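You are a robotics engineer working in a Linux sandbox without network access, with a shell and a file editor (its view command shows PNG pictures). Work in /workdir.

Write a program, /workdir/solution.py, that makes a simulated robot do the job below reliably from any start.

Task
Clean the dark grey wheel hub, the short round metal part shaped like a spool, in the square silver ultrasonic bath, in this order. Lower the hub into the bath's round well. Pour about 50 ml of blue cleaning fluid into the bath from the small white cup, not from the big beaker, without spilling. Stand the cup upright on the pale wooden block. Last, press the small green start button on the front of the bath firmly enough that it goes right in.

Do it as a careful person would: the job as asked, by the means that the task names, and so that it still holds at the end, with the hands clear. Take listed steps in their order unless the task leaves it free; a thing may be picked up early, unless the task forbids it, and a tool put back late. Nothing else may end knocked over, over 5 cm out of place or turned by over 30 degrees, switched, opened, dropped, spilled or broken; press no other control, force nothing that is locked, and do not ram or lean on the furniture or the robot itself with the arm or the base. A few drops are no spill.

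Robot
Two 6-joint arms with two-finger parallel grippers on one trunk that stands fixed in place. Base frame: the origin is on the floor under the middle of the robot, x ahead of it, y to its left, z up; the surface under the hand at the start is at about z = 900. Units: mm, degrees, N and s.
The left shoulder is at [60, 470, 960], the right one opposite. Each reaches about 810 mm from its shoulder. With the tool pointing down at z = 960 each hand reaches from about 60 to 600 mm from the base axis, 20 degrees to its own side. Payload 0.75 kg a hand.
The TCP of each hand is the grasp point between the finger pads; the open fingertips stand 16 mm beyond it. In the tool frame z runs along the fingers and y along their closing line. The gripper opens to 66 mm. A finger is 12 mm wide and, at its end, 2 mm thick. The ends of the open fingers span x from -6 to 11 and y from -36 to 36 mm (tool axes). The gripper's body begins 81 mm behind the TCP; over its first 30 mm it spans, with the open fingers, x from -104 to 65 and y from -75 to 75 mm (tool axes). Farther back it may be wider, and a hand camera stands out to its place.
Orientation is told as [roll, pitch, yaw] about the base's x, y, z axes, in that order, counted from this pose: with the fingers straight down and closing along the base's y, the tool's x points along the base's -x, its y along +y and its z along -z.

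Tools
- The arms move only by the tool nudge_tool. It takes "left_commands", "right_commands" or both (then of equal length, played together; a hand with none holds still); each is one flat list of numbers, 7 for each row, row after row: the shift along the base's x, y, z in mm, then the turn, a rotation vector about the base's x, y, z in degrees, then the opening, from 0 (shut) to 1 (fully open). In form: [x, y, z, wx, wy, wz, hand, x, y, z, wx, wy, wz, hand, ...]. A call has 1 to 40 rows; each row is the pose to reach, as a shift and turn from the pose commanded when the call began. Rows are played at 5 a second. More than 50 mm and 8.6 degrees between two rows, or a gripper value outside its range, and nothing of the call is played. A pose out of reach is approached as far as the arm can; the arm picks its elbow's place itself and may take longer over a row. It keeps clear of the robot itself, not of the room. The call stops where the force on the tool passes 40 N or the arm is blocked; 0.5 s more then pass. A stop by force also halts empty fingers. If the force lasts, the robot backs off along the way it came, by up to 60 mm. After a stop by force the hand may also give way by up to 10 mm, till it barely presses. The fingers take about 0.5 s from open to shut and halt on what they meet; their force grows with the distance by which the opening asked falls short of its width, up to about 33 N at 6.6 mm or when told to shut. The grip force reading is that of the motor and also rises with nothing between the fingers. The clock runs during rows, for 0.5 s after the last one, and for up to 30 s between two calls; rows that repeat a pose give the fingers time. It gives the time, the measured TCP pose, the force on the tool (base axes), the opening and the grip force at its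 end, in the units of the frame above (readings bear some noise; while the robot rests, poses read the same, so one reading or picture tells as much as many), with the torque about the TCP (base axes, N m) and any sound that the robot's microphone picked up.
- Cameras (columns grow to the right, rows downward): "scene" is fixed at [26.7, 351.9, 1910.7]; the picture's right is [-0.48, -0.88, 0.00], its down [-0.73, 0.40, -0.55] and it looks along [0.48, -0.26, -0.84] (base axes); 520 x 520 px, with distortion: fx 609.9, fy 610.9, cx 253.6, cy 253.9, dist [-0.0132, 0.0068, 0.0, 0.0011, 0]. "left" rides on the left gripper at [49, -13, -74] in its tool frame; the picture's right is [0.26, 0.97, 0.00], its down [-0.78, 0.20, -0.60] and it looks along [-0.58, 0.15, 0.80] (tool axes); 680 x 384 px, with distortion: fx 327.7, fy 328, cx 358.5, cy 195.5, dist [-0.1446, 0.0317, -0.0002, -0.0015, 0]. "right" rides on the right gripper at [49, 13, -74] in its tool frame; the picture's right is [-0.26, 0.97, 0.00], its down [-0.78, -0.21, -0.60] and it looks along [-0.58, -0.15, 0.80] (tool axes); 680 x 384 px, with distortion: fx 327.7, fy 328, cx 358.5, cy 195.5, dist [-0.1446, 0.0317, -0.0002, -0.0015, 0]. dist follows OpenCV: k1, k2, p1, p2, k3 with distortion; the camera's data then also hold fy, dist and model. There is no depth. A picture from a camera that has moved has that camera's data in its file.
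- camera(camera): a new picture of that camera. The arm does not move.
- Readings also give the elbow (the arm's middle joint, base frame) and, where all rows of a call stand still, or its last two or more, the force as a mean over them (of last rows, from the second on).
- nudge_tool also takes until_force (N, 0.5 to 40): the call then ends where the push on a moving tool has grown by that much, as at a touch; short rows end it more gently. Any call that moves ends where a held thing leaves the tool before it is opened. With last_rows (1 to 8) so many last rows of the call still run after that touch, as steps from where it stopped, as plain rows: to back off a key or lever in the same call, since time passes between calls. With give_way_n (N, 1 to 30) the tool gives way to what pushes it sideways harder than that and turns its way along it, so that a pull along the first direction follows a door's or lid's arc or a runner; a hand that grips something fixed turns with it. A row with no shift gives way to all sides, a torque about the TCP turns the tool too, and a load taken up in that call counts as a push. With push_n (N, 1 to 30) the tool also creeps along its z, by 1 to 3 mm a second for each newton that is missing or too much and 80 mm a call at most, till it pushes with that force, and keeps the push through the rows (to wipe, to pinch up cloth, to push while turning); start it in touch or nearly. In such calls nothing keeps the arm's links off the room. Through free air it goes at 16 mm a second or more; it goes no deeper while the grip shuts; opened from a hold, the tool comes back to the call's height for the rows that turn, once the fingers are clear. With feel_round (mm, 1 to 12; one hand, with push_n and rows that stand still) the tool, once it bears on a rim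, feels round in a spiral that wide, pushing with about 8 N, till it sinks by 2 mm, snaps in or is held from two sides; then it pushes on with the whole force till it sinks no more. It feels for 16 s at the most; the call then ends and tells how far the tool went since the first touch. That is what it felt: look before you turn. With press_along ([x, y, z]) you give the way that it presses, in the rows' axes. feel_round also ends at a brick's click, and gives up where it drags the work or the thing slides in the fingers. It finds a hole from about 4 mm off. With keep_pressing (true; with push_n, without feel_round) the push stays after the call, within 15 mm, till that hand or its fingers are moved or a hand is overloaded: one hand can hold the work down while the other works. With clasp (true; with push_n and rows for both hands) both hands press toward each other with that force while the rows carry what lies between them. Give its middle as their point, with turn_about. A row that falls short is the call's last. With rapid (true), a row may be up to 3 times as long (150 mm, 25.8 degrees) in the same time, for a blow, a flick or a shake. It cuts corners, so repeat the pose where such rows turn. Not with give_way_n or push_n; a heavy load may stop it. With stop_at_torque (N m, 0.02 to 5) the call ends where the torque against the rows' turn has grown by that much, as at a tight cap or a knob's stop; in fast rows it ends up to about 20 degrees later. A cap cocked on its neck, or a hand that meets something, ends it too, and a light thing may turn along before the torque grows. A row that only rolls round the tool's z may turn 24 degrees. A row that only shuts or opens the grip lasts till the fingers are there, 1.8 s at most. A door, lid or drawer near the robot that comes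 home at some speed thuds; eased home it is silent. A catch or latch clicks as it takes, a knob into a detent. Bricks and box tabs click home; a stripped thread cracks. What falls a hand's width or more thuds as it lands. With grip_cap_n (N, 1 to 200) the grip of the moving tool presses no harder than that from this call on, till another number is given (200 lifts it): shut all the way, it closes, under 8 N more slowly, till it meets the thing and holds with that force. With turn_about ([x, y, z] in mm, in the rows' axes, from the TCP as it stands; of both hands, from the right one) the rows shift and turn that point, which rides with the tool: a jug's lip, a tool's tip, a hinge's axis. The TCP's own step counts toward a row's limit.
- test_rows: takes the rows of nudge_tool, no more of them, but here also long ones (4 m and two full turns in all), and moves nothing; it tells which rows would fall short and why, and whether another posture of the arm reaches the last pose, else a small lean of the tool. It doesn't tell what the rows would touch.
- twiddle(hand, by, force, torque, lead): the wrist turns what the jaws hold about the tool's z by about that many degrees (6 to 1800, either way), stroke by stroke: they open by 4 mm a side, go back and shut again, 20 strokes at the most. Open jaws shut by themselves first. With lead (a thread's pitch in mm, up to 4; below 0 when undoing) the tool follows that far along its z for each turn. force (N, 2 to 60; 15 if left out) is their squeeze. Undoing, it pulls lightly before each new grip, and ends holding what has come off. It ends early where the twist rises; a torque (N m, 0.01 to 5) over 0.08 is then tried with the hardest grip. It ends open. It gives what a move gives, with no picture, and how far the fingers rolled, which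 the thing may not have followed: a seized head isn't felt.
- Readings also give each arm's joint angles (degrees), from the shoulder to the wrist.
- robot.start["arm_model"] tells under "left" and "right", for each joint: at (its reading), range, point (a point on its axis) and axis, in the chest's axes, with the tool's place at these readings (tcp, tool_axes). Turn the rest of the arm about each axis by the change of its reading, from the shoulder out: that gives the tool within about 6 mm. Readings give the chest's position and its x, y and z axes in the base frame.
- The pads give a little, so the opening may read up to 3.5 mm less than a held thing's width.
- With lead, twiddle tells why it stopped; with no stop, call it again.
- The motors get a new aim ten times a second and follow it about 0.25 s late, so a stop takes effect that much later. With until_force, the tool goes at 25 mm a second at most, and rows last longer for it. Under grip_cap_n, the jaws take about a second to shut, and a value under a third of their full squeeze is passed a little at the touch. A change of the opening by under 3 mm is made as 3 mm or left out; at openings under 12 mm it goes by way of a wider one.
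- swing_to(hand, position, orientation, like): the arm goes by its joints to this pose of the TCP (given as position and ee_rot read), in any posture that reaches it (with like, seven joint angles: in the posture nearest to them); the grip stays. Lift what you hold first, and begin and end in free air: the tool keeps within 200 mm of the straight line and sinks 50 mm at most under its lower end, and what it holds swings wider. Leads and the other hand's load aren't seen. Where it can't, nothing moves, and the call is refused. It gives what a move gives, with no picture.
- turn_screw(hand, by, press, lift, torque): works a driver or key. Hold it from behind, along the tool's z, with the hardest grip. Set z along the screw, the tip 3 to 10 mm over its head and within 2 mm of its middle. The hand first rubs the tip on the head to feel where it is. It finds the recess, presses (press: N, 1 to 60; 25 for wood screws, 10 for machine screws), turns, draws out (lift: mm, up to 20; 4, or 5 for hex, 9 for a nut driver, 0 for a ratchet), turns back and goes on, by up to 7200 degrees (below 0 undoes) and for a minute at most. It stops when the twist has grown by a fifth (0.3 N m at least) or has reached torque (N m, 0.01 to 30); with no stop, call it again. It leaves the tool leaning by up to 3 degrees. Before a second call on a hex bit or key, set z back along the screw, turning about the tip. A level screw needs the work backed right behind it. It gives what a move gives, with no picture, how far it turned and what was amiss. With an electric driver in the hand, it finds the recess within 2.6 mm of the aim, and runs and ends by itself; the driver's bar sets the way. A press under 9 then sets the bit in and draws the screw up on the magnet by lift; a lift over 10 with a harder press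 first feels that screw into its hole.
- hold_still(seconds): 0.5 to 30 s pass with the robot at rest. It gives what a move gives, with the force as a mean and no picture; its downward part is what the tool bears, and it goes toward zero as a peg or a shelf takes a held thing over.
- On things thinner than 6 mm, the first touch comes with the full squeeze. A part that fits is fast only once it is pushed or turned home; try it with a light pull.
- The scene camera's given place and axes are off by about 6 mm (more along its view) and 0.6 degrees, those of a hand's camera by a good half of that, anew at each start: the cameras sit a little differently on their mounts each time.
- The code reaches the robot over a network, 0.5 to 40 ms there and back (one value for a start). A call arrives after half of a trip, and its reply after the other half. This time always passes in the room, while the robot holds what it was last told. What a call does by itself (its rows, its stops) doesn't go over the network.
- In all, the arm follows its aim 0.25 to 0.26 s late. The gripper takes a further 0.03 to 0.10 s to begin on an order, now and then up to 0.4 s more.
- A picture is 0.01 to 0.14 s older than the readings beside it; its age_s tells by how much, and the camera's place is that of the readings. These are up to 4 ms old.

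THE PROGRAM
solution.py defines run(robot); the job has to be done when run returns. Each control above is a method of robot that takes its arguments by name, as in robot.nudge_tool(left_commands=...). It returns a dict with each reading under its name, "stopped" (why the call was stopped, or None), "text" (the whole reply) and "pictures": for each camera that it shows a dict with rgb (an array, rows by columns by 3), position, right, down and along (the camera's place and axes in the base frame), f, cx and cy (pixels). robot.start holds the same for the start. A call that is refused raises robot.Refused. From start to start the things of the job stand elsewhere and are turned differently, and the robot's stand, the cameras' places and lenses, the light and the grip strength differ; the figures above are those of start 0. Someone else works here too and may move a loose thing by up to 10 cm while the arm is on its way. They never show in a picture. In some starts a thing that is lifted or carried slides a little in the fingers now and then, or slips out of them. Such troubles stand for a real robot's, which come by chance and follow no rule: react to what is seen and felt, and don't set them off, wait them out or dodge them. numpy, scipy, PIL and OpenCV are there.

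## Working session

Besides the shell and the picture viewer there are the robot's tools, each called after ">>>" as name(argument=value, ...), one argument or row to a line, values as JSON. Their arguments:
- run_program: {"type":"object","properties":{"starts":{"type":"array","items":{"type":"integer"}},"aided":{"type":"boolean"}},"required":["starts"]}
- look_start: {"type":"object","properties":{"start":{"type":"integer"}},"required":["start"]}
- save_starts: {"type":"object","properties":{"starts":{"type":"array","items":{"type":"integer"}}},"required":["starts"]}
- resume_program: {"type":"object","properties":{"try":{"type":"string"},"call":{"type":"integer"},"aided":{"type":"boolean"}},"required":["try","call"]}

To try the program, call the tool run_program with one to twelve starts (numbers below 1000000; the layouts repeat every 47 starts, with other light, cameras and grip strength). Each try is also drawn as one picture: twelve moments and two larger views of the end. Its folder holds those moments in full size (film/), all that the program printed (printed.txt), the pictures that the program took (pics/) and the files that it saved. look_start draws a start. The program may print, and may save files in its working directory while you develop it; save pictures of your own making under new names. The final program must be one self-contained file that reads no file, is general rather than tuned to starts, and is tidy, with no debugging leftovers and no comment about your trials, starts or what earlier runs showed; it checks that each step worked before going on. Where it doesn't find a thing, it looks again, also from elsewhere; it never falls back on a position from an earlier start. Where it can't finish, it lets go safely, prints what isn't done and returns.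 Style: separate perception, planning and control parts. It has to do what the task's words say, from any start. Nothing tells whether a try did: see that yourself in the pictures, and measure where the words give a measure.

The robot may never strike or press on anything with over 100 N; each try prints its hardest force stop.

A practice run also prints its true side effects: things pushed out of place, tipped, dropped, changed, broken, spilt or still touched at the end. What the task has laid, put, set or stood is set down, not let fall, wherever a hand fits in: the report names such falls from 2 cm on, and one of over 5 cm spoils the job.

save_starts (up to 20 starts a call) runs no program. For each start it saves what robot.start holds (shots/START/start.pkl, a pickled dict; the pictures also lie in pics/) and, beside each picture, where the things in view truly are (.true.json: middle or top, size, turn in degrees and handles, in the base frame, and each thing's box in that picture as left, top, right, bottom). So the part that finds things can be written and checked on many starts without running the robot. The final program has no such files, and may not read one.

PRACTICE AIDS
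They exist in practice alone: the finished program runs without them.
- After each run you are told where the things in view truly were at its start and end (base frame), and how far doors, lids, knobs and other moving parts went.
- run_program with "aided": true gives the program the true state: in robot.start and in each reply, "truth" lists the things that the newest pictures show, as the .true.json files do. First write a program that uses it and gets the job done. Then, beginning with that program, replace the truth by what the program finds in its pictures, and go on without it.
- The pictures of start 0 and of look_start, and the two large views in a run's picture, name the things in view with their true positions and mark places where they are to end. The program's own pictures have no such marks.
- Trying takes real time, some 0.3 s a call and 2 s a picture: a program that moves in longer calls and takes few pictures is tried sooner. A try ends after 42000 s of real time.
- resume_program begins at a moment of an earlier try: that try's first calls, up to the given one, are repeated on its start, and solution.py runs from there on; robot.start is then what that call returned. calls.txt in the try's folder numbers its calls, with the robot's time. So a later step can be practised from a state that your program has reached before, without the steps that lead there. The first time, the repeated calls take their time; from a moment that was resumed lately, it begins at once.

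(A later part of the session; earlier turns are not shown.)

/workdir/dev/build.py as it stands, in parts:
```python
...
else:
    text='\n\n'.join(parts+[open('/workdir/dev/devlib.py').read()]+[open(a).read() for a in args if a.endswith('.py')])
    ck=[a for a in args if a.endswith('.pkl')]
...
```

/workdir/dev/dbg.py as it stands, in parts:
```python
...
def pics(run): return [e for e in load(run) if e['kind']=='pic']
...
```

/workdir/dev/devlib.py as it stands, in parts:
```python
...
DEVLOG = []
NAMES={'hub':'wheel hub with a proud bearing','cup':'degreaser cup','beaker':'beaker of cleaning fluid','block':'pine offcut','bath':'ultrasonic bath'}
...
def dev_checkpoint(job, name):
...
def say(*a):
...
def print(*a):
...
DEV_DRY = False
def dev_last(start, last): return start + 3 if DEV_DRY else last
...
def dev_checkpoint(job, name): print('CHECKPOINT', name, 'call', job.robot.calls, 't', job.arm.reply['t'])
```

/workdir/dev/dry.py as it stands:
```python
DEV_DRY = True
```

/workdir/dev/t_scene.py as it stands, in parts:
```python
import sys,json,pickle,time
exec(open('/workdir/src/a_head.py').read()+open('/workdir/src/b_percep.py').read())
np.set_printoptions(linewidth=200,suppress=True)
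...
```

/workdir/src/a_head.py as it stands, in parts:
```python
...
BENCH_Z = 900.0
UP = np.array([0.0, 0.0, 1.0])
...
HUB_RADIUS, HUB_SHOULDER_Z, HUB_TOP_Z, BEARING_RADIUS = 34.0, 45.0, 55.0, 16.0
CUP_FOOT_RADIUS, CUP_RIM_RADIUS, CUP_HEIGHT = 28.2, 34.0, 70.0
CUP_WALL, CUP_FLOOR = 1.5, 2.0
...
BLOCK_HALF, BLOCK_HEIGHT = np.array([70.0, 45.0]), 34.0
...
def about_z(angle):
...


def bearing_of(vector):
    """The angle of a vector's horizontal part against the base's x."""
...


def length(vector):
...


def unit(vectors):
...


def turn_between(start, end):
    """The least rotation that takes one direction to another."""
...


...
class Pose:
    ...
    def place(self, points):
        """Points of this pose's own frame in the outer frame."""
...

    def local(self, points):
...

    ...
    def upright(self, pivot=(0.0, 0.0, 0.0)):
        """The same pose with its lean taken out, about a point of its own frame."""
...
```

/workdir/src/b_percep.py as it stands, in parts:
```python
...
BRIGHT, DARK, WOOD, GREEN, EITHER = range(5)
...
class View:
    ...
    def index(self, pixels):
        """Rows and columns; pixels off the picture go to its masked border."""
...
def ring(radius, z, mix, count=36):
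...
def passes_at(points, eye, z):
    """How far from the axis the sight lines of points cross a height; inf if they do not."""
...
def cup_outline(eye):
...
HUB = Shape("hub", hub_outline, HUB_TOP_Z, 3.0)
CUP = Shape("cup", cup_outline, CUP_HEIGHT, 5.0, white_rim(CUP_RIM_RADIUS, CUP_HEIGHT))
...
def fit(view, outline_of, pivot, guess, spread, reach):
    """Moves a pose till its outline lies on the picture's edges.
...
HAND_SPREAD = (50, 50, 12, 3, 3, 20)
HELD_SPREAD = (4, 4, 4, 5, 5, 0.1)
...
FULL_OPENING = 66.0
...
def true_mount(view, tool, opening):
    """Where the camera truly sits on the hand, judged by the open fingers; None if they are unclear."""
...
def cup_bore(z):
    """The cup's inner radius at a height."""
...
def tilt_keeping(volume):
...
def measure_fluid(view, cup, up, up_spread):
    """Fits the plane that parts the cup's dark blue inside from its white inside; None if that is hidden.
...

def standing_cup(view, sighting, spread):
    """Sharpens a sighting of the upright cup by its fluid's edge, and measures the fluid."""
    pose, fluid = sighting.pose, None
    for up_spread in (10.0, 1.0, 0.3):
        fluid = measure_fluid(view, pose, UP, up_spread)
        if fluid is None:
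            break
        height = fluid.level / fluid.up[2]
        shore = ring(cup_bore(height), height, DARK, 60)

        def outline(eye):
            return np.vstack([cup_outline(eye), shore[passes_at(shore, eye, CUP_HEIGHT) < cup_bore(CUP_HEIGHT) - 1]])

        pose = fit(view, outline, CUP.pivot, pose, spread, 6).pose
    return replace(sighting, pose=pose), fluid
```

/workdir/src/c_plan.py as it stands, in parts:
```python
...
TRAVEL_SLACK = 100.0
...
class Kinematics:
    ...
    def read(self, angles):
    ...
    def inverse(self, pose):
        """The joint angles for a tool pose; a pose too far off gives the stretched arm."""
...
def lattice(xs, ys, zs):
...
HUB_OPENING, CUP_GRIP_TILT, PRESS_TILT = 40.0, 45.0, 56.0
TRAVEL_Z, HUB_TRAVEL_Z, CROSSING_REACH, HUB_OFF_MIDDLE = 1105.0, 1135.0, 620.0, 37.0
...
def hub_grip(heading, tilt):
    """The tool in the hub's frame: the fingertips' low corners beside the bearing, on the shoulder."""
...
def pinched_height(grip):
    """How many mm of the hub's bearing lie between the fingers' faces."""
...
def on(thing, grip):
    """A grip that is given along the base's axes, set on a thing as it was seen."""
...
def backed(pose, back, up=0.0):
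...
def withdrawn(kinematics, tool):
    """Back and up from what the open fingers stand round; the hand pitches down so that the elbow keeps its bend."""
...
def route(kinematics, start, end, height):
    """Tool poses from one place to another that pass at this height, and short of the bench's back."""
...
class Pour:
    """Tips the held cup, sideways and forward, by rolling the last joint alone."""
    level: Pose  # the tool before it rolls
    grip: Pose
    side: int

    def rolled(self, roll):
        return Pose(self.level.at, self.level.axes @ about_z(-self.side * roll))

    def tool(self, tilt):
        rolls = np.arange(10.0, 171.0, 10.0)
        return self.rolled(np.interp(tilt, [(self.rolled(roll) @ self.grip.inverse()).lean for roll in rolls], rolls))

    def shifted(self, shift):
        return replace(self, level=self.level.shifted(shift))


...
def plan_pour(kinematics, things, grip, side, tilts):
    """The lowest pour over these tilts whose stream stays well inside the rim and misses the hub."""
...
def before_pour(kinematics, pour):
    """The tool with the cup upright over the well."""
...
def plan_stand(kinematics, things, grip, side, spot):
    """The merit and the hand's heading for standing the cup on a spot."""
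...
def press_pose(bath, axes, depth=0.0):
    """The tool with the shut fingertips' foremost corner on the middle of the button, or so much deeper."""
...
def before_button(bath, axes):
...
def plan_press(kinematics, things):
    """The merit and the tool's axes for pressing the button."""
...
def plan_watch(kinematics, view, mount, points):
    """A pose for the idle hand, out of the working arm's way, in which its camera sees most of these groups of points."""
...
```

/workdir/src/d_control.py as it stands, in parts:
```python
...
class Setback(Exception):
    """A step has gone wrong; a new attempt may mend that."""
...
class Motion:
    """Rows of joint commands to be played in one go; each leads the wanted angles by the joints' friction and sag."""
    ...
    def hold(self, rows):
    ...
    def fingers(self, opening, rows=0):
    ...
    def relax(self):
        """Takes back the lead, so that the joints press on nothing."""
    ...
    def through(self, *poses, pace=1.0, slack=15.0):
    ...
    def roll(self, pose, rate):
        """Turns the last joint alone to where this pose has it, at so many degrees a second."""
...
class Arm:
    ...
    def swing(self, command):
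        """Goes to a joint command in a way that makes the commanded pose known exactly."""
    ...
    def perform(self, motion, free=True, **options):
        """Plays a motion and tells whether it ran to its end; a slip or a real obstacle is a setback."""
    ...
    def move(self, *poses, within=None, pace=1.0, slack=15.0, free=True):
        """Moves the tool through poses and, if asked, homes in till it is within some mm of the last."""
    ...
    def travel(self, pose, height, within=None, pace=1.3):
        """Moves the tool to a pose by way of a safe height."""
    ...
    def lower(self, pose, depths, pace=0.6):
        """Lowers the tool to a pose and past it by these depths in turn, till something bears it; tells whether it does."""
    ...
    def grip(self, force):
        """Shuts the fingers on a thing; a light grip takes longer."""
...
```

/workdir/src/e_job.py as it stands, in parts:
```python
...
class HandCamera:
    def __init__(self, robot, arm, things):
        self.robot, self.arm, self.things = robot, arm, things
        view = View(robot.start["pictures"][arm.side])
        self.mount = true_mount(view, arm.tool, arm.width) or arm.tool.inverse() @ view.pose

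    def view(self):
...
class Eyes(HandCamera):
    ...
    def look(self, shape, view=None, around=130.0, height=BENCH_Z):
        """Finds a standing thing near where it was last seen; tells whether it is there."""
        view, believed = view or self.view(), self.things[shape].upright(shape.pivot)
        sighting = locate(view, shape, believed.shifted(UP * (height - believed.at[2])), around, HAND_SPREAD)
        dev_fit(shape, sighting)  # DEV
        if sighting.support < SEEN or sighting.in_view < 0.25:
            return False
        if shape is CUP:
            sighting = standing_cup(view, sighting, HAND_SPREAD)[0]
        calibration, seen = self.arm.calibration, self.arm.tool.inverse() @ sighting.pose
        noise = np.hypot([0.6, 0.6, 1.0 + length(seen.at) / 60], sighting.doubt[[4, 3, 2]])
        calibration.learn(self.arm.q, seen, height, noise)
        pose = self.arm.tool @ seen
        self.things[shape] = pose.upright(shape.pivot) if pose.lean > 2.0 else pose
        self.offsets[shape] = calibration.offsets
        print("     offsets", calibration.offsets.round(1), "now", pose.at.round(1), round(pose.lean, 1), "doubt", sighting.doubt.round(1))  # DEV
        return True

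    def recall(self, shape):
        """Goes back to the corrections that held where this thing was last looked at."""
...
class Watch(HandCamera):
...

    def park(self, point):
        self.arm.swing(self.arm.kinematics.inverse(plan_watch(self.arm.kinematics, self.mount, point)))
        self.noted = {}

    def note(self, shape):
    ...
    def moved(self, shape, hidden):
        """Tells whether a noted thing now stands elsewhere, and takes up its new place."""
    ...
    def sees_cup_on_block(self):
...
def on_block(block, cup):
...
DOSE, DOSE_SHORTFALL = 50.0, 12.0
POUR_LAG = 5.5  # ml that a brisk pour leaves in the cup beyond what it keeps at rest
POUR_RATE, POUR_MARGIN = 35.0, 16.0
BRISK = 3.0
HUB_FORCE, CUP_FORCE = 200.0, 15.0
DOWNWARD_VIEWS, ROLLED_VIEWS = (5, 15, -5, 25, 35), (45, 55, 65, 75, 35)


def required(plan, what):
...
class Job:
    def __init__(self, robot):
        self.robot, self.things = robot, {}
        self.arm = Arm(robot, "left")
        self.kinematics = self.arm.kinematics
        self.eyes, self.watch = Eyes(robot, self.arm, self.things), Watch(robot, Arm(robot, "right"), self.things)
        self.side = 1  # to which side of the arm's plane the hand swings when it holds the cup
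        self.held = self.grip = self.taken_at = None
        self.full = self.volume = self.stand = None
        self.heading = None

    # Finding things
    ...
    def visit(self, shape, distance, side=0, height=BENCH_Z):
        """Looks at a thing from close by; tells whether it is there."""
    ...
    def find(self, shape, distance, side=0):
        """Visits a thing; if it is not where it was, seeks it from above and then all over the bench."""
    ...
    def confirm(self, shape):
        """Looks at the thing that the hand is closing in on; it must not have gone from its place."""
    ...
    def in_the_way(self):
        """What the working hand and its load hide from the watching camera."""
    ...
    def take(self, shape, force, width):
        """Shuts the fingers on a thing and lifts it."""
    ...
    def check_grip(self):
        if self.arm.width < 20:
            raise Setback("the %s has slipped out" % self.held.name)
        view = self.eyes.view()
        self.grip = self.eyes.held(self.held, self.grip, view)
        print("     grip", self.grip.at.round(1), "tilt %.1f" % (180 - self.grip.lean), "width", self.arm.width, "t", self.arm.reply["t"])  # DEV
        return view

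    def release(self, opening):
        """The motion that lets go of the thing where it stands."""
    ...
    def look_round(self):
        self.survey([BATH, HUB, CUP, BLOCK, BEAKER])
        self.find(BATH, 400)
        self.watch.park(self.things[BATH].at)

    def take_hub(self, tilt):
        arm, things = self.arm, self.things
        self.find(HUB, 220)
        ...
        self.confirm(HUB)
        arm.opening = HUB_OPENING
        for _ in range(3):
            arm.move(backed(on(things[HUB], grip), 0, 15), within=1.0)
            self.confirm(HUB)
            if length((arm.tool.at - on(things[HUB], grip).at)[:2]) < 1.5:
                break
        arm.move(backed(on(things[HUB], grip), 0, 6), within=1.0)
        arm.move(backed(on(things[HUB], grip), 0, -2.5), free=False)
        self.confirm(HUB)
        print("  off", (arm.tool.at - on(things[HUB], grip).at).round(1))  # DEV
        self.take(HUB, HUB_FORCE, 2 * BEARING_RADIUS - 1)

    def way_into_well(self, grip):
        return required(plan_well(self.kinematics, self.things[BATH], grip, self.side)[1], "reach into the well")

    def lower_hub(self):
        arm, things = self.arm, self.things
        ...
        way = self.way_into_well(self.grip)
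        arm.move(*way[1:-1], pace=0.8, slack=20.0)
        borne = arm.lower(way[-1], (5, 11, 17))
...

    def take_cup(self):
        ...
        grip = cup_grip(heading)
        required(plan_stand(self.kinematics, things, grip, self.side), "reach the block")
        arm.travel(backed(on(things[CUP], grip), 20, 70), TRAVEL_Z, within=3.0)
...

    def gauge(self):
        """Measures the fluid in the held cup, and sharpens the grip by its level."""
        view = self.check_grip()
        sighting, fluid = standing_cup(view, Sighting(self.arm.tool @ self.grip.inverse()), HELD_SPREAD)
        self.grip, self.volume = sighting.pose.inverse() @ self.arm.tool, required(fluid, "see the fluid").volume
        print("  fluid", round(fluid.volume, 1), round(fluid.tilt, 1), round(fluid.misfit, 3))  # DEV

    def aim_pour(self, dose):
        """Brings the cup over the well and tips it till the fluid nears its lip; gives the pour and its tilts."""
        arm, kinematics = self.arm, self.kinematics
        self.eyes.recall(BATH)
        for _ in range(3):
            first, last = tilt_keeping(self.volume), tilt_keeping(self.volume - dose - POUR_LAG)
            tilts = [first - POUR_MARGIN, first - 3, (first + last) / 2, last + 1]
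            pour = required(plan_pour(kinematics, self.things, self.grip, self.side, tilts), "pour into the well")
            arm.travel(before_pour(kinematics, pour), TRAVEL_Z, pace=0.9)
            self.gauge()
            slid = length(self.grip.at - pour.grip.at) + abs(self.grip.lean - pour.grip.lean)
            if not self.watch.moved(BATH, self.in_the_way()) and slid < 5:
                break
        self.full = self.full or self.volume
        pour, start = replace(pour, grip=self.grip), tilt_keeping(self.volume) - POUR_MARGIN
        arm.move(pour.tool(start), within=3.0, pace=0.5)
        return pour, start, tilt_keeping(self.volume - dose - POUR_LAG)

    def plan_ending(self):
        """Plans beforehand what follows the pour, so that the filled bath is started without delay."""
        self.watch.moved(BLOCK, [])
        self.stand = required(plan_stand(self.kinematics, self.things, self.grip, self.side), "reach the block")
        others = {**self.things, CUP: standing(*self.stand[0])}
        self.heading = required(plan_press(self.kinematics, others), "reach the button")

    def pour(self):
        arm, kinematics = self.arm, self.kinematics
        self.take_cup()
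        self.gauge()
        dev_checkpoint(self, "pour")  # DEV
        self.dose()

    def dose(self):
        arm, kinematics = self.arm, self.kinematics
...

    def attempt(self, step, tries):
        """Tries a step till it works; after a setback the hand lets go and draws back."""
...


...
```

```bash
cd /workdir && python3 - <<'EOF'
p='src/b_percep.py'; s=open(p).read()
a=s.index('def standing_cup(')
s=s[:a]+'''def shore_of(fluid):
    """The edge of the fluid on the cup's wall."""
    edge, widening = ring(1.0, 0.0, DARK, 60), cup_bore(1.0) - cup_bore(0.0)
    slopes = edge[:, :2] @ fluid.up[:2]
    edge[:, 2] = (fluid.level - cup_bore(0.0) * slopes) / (fluid.up[2] + widening * slopes)
    edge[:, :2] *= cup_bore(edge[:, 2:3])
    edge[:, 3:6] = unit(np.roll(edge[:, :3], -1, 0) - np.roll(edge[:, :3], 1, 0))
    return edge[(edge[:, 2] > CUP_FLOOR + 1) & (edge[:, 2] < CUP_HEIGHT - 2)]


def filled_cup(view, pose, held):
    """Sharpens the cup's pose by its fluid's edge; gives that pose and the fluid, if any is seen."""
    for up_spread in (5.0, 2.0, 1.5) if held else (10.0, 1.0, 0.3):
        fluid = measure_fluid(view, pose, pose.axes[2] if held else UP, up_spread)
        if fluid is None:
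            return pose, None
        shore = shore_of(fluid)

        def outline(eye):
            return np.vstack([cup_outline(eye), shore[passes_at(shore, eye, CUP_HEIGHT) < cup_bore(CUP_HEIGHT) - 1]])

        pose = fit(view, outline, CUP.pivot, pose, HELD_SPREAD if held else HAND_SPREAD, 6).pose
    return pose, fluid
'''
open(p,'w').write(s)

p='src/e_job.py'; s=open(p).read()
s=s.replace('''        self.mount = true_mount(view, arm.tool, arm.width) or arm.tool.inverse() @ view.pose
''','''        self.mount = true_mount(view, arm.tool, arm.width) or arm.tool.inverse() @ view.pose
''')
s=s.replace('''            sighting = standing_cup(view, sighting, HAND_SPREAD)[0]
''','''            pose, fluid = filled_cup(view, sighting.pose, held=False)
            sighting = replace(sighting, pose=pose)
            if fluid: print("  fluid", round(fluid.volume, 1), round(fluid.tilt, 1), round(fluid.misfit, 3))  # DEV
''')
s=s.replace('''    def park(self, point):
        self.arm.swing(self.arm.kinematics.inverse(plan_watch(self.arm.kinematics, self.mount, point)))
        self.noted = {}
''','''    def park(self):
        """Turns the camera to the bath and the block, and the bench round them."""
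        kinematics, offsets = self.arm.kinematics, np.arange(-90, 91, 30)
        groups = [self.things[shape].place(lattice(offsets, offsets, heights))
                  for shape, heights in ((BATH, (40, 140)), (BLOCK, (20, 100))) if shape in self.things]
        self.arm.swing(kinematics.inverse(plan_watch(kinematics, self.view(), self.mount, groups)))
        self.noted = {}
''')
s=s.replace("self.watch.park(self.things[BATH].at)","self.watch.park()")
s=s.replace("        self.full = self.volume = self.stand = None\n        self.heading = None\n","        self.full = self.volume = self.ending = None\n")
a=s.index("        arm.opening = HUB_OPENING\n        for _ in range(3):"); b=s.index("    def way_into_well(")
s=s[:a]+'''        arm.opening = HUB_OPENING
        arm.move(backed(on(things[HUB], grip), 0, 15), within=1.5)
        self.confirm(HUB)
        for _ in range(5):
            arm.move(backed(on(things[HUB], grip), 0, 7), within=1.3)
            arm.move(backed(on(things[HUB], grip), 0, -2.5), free=False)
            self.confirm(HUB)
            print("  off", (about_z(-bearing_of(grip.axes[:, 2])) @ (arm.tool.at - on(things[HUB], grip).at)).round(1), "pinch", pinched_height(things[HUB].inverse() @ arm.tool))  # DEV
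            if pinched_height(things[HUB].inverse() @ arm.tool) > FIRM_PINCH:
                break
        self.take(HUB, HUB_FORCE, 2 * BEARING_RADIUS - 1)
        if pinched_height(self.grip) < LEAST_PINCH:
            raise Setback("the hub sits badly in the fingers")

'''+s[b:]
s=s.replace("HUB_FORCE, CUP_FORCE = 200.0, 15.0\n","HUB_FORCE, CUP_FORCE = 200.0, 15.0\nFIRM_PINCH, LEAST_PINCH = 7.8, 6.0  # mm of the bearing between the fingers\n")
s=s.replace('''"width", self.arm.width, "t", self.arm.reply["t"])  # DEV''','''"width", self.arm.width, "t", self.arm.reply["t"], "pinch", pinched_height(self.grip))  # DEV''')
s=s.replace("arm.move(*way[1:-1], pace=0.8, slack=20.0)","arm.move(*way[:-1], pace=0.8, slack=20.0)")
s=s.replace("required(plan_stand(self.kinematics, things, grip, self.side), \"reach the block\")","required(plan_ending(self.kinematics, things, grip, self.side), \"reach the block and the button\")")
a=s.index("    def gauge(self):"); b=s.index("    def attempt(self")
s=s[:a]+'''    def gauge(self):
        """Measures the fluid in the held cup; gives the cup's pose as the fluid's level shows it."""
        view = self.check_grip()
        cup, fluid = filled_cup(view, self.arm.tool @ self.grip.inverse(), held=True)
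        self.grip, self.volume = cup.inverse() @ self.arm.tool, required(fluid, "see the fluid").volume
        print("  fluid", round(fluid.volume, 1), "tilt", round(fluid.tilt, 1), "cup lean", round(cup.lean, 1), round(fluid.misfit, 3), dev_true("cup", "tilt"))  # DEV
        return Pose(cup.at, cup.axes @ turn_between(cup.axes[2], fluid.up).T)

    def aim_pour(self, dose):
        """Brings the cup over the well and tips it till the fluid nears its lip; gives the pour."""
        arm, kinematics = self.arm, self.kinematics
        self.eyes.recall(BATH)
        for _ in range(3):
            first, last = tilt_keeping(self.volume), tilt_keeping(self.volume - dose - POUR_LAG)
            tilts = [first - POUR_MARGIN, first - 3, (first + last) / 2, last + 1]
            pour = required(plan_pour(kinematics, self.things, self.grip, self.side, tilts), "pour into the well")
            arm.travel(before_pour(kinematics, pour), TRAVEL_Z, pace=0.9)
            self.gauge()
            slid = length(self.grip.at - pour.grip.at) + abs(self.grip.lean - pour.grip.lean)
            if not self.watch.moved(BATH, self.in_the_way()) and slid < 5:
                break
        self.plan_ending()
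        arm.move(replace(pour, grip=self.grip).tool(tilt_keeping(self.volume) - POUR_MARGIN), within=3.0, pace=0.5, slack=35.0)
        cup = self.gauge()
        return Pour(Pose(arm.tool.at, arm.tool.axes @ about_z(pour.roll_of(arm.tool))), cup.inverse() @ arm.tool, self.side)

    def plan_ending(self):
        """Plans beforehand what follows the pour, so that the filled bath is started without delay."""
        self.watch.moved(BLOCK, self.in_the_way())
        self.ending = required(plan_ending(self.kinematics, self.things, self.grip, self.side), "reach the block and the button")

    def stand_poses(self):
        return stand_poses(self.kinematics, self.grip, self.ending.spot, self.ending.heading)

    def pour(self):
        arm, kinematics = self.arm, self.kinematics
        self.take_cup()
        self.gauge()
        dev_checkpoint(self, "pour")  # DEV
        for _ in range(3):
            pour = self.aim_pour(DOSE - (self.full - self.volume if self.full else 0.0))
            self.full = self.full or self.volume
            last = tilt_keeping(self.full - DOSE - POUR_LAG)
            over = required(self.stand_poses(), "reach the block")[0]
            say("POUR t", arm.reply["t"], "V %.1f last %.1f" % (self.volume, last))  # DEV
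            last = dev_last(tilt_keeping(self.volume) - POUR_MARGIN, last)  # DEV
            way = route(kinematics, arm.tool, over, TRAVEL_Z)
            motion = Motion(arm).relax().roll(pour.tool(last), POUR_RATE).hold(3).through(way[0], pace=BRISK, slack=TRAVEL_SLACK)
            self.eyes.recall(BLOCK)
            if not arm.perform(motion.through(*way[1:], pace=BRISK, slack=TRAVEL_SLACK)):
                arm.travel(over, TRAVEL_Z)
            self.gauge()
            say("LEFT %.1f poured %.1f" % (self.volume, self.full - self.volume), "t", arm.reply["t"])  # DEV
            if DEV_DRY: return  # DEV
            if self.full - self.volume > DOSE - DOSE_SHORTFALL or self.volume < 5:
                return
        raise Setback("too little has been poured")

    def stand_cup(self):
        arm, kinematics = self.arm, self.kinematics
        poses = self.held and self.stand_poses()
        if not self.held:
            self.take_cup()
        for _ in range(3):
            if not self.watch.moved(BLOCK, self.in_the_way()) and poses:
                break
            self.plan_ending()
            self.eyes.recall(BLOCK)
            poses = self.stand_poses()
            arm.travel(poses[0], TRAVEL_Z)
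            self.check_grip()
        borne = arm.lower(poses[1], (6, 13, 20), pace=1.0)
        print("borne", borne, (arm.tool.at - poses[1].at).round(1), arm.reply["t"])  # DEV
        if not borne:
            raise Setback("the block does not bear the cup")
        clear = withdrawn(self.kinematics, arm.tool)
        motion = self.release(FULL_OPENING).through(clear, pace=1.5, slack=30.0)
        self.eyes.recall(BATH)
        ready = before_button(self.things[BATH].upright(), self.ending.press)
        if not arm.perform(motion.through(*route(kinematics, motion.tool, ready, TRAVEL_Z - 30), pace=BRISK, slack=TRAVEL_SLACK)):
            arm.move(clear)
        if not self.watch.sees_cup_on_block() and not (self.visit(CUP, 220, 0, BENCH_Z + BLOCK_HEIGHT)
                                                       and on_block(self.things[BLOCK], self.things[CUP])):
            raise Setback("the cup is not seen standing on the block")

    def press_button(self):
        arm, things, axes = self.arm, self.things, self.ending.press
        for _ in range(3):
            ready = before_button(things[BATH].upright(), axes)
            if length(arm.tool.at - ready.at) > 25:
                arm.travel(ready, TRAVEL_Z)
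            if not self.eyes.look(BATH, around=20.0):
                self.find(BATH, 400)
                axes = required(plan_press(self.kinematics, things)[1], "reach the button")
            elif length(arm.tool.at - before_button(things[BATH], axes).at) < 30:
                break
        else:
            raise Setback("the button is not to be seen")
        bath, arm.sounds = things[BATH], []
        motion = Motion(arm).fingers(0.0).through(press_pose(bath, axes, -14.0), pace=1.0)
        for depth in (7.0, 11.0, 15.0, 19.0):
            arm.perform(motion.through(press_pose(bath, axes, depth), pace=0.6), free=False, grip_cap_n=200.0)
            say("PRESS", depth, bath.local(arm.tool.at).round(1) - bath.local(press_pose(bath, axes).at).round(1), arm.sounds, arm.reply["left_force"], "t", arm.reply["t"])  # DEV
            motion = Motion(arm)
            if any("click" in sound for sound in arm.sounds):
                break
        arm.perform(motion.through(press_pose(bath, axes, depth + 2.5)).through(before_button(bath, axes), pace=1.5))
        if not any("click" in sound for sound in arm.sounds):
            raise Setback("the button has not clicked")

'''+s[b:]
s=s.replace("        return Pour(Pose(arm.tool.at, arm.tool.axes @ about_z(pour.roll_of(arm.tool))), cup.inverse() @ arm.tool, self.side)","        return Pour(arm.tool, cup.inverse() @ arm.tool, self.side)")
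open(p,'w').write(s)
p='src/c_plan.py'; s=open(p).read()
s=s.replace("    level: Pose  # the tool before it rolls\n","    level: Pose  # the tool before it rolls\n")
s=s.replace("rolls = np.arange(10.0, 171.0, 10.0)\n        return self.rolled(np.interp(tilt, [(self.rolled(roll) @ self.grip.inverse()).lean for roll in rolls], rolls))",
"rolls = np.arange(0.0, 171.0, 5.0)\n        leans = np.maximum.accumulate([(self.rolled(roll) @ self.grip.inverse()).lean for roll in rolls])\n        return self.rolled(np.interp(tilt, leans, rolls))")
open(p,'w').write(s)
p='dev/devlib.py'; s=open(p).read()
s+='''def dev_true(name, key):
    e = [e for e in DEVLOG if e['kind'] == 'pic'][-1]
    return 'true', {t['name']: t for t in e['truth'] or []}.get(NAMES[name], {}).get(key)
'''
open(p,'w').write(s)
EOF
python3 dev/build.py dev/dry.py; python3 - <<'EOF'
exec(open('/workdir/dev/dbg.py').read())
for e in pics('17.3')[-8:]:
    print(e['t'],[ (t['name'],{k:v for k,v in t.items() if k not in ('name','box')}) for t in e['truth'] if 'cup' in t['name']])
print(pinched_height(hub_grip(0,25)),pinched_height(hub_grip(0,40)),[pinched_height(hub_grip(0,25).shifted([d,0,0])) for d in range(-5,6)])
EOF
```

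```text
124.6 [('degreaser cup', {'centre': [412.0, 80.0, 961.0], 'size': [68.0, 66.0, 70.0], 'yaw': 157.0, 'tilt': 0, 'foot_top_z': [925.0, 996.0]})]
132.4 [('degreaser cup', {'centre': [648.0, 164.0, 1112.0], 'size': [68.0, 66.0, 70.0], 'yaw': 171.0, 'tilt': 3, 'foot_top_z': [1075.0, 1148.0]})]
11.9 [('degreaser cup', {'centre': [648.0, 164.0, 1112.0], 'size': [68.0, 66.0, 70.0], 'yaw': 171.0, 'tilt': 3, 'foot_top_z': [1075.0, 1148.0]})]
11.9 [('degreaser cup', {'centre': [670.0, 150.0, 1104.0], 'size': [68.0, 66.0, 70.0], 'yaw': -178.0, 'tilt': 37, 'foot_top_z': [1051.0, 1157.0]})]
143.3 [('degreaser cup', {'centre': [362.0, -114.0, 1028.0], 'size': [68.0, 66.0, 70.0], 'yaw': 135.0, 'tilt': 5, 'foot_top_z': [989.0, 1066.0]})]
11.9 [('degreaser cup', {'centre': [362.0, -114.0, 1028.0], 'size': [68.0, 66.0, 70.0], 'yaw': 135.0, 'tilt': 5, 'foot_top_z': [989.0, 1066.0]})]
11.9 [('degreaser cup', {'centre': [363.0, -113.0, 969.0], 'size': [68.0, 66.0, 70.0], 'yaw': 135.0, 'tilt': 0, 'foot_top_z': [934.0, 1004.0]})]
152.6 [('degreaser cup', {'centre': [363.0, -113.0, 969.0], 'size': [68.0, 66.0, 70.0], 'yaw': 135.0, 'tilt': 0, 'foot_top_z': [934.0, 1004.0]})]
9.26829268292683 8.536585365853659 [6.829268292682928, 7.317073170731707, 7.804878048780488, 8.292682926829269, 8.78048780487805, 9.26829268292683, 9.75609756097561, 9.26829268292683, 8.048780487804878, 6.829268292682928, 5.609756097560976]
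```

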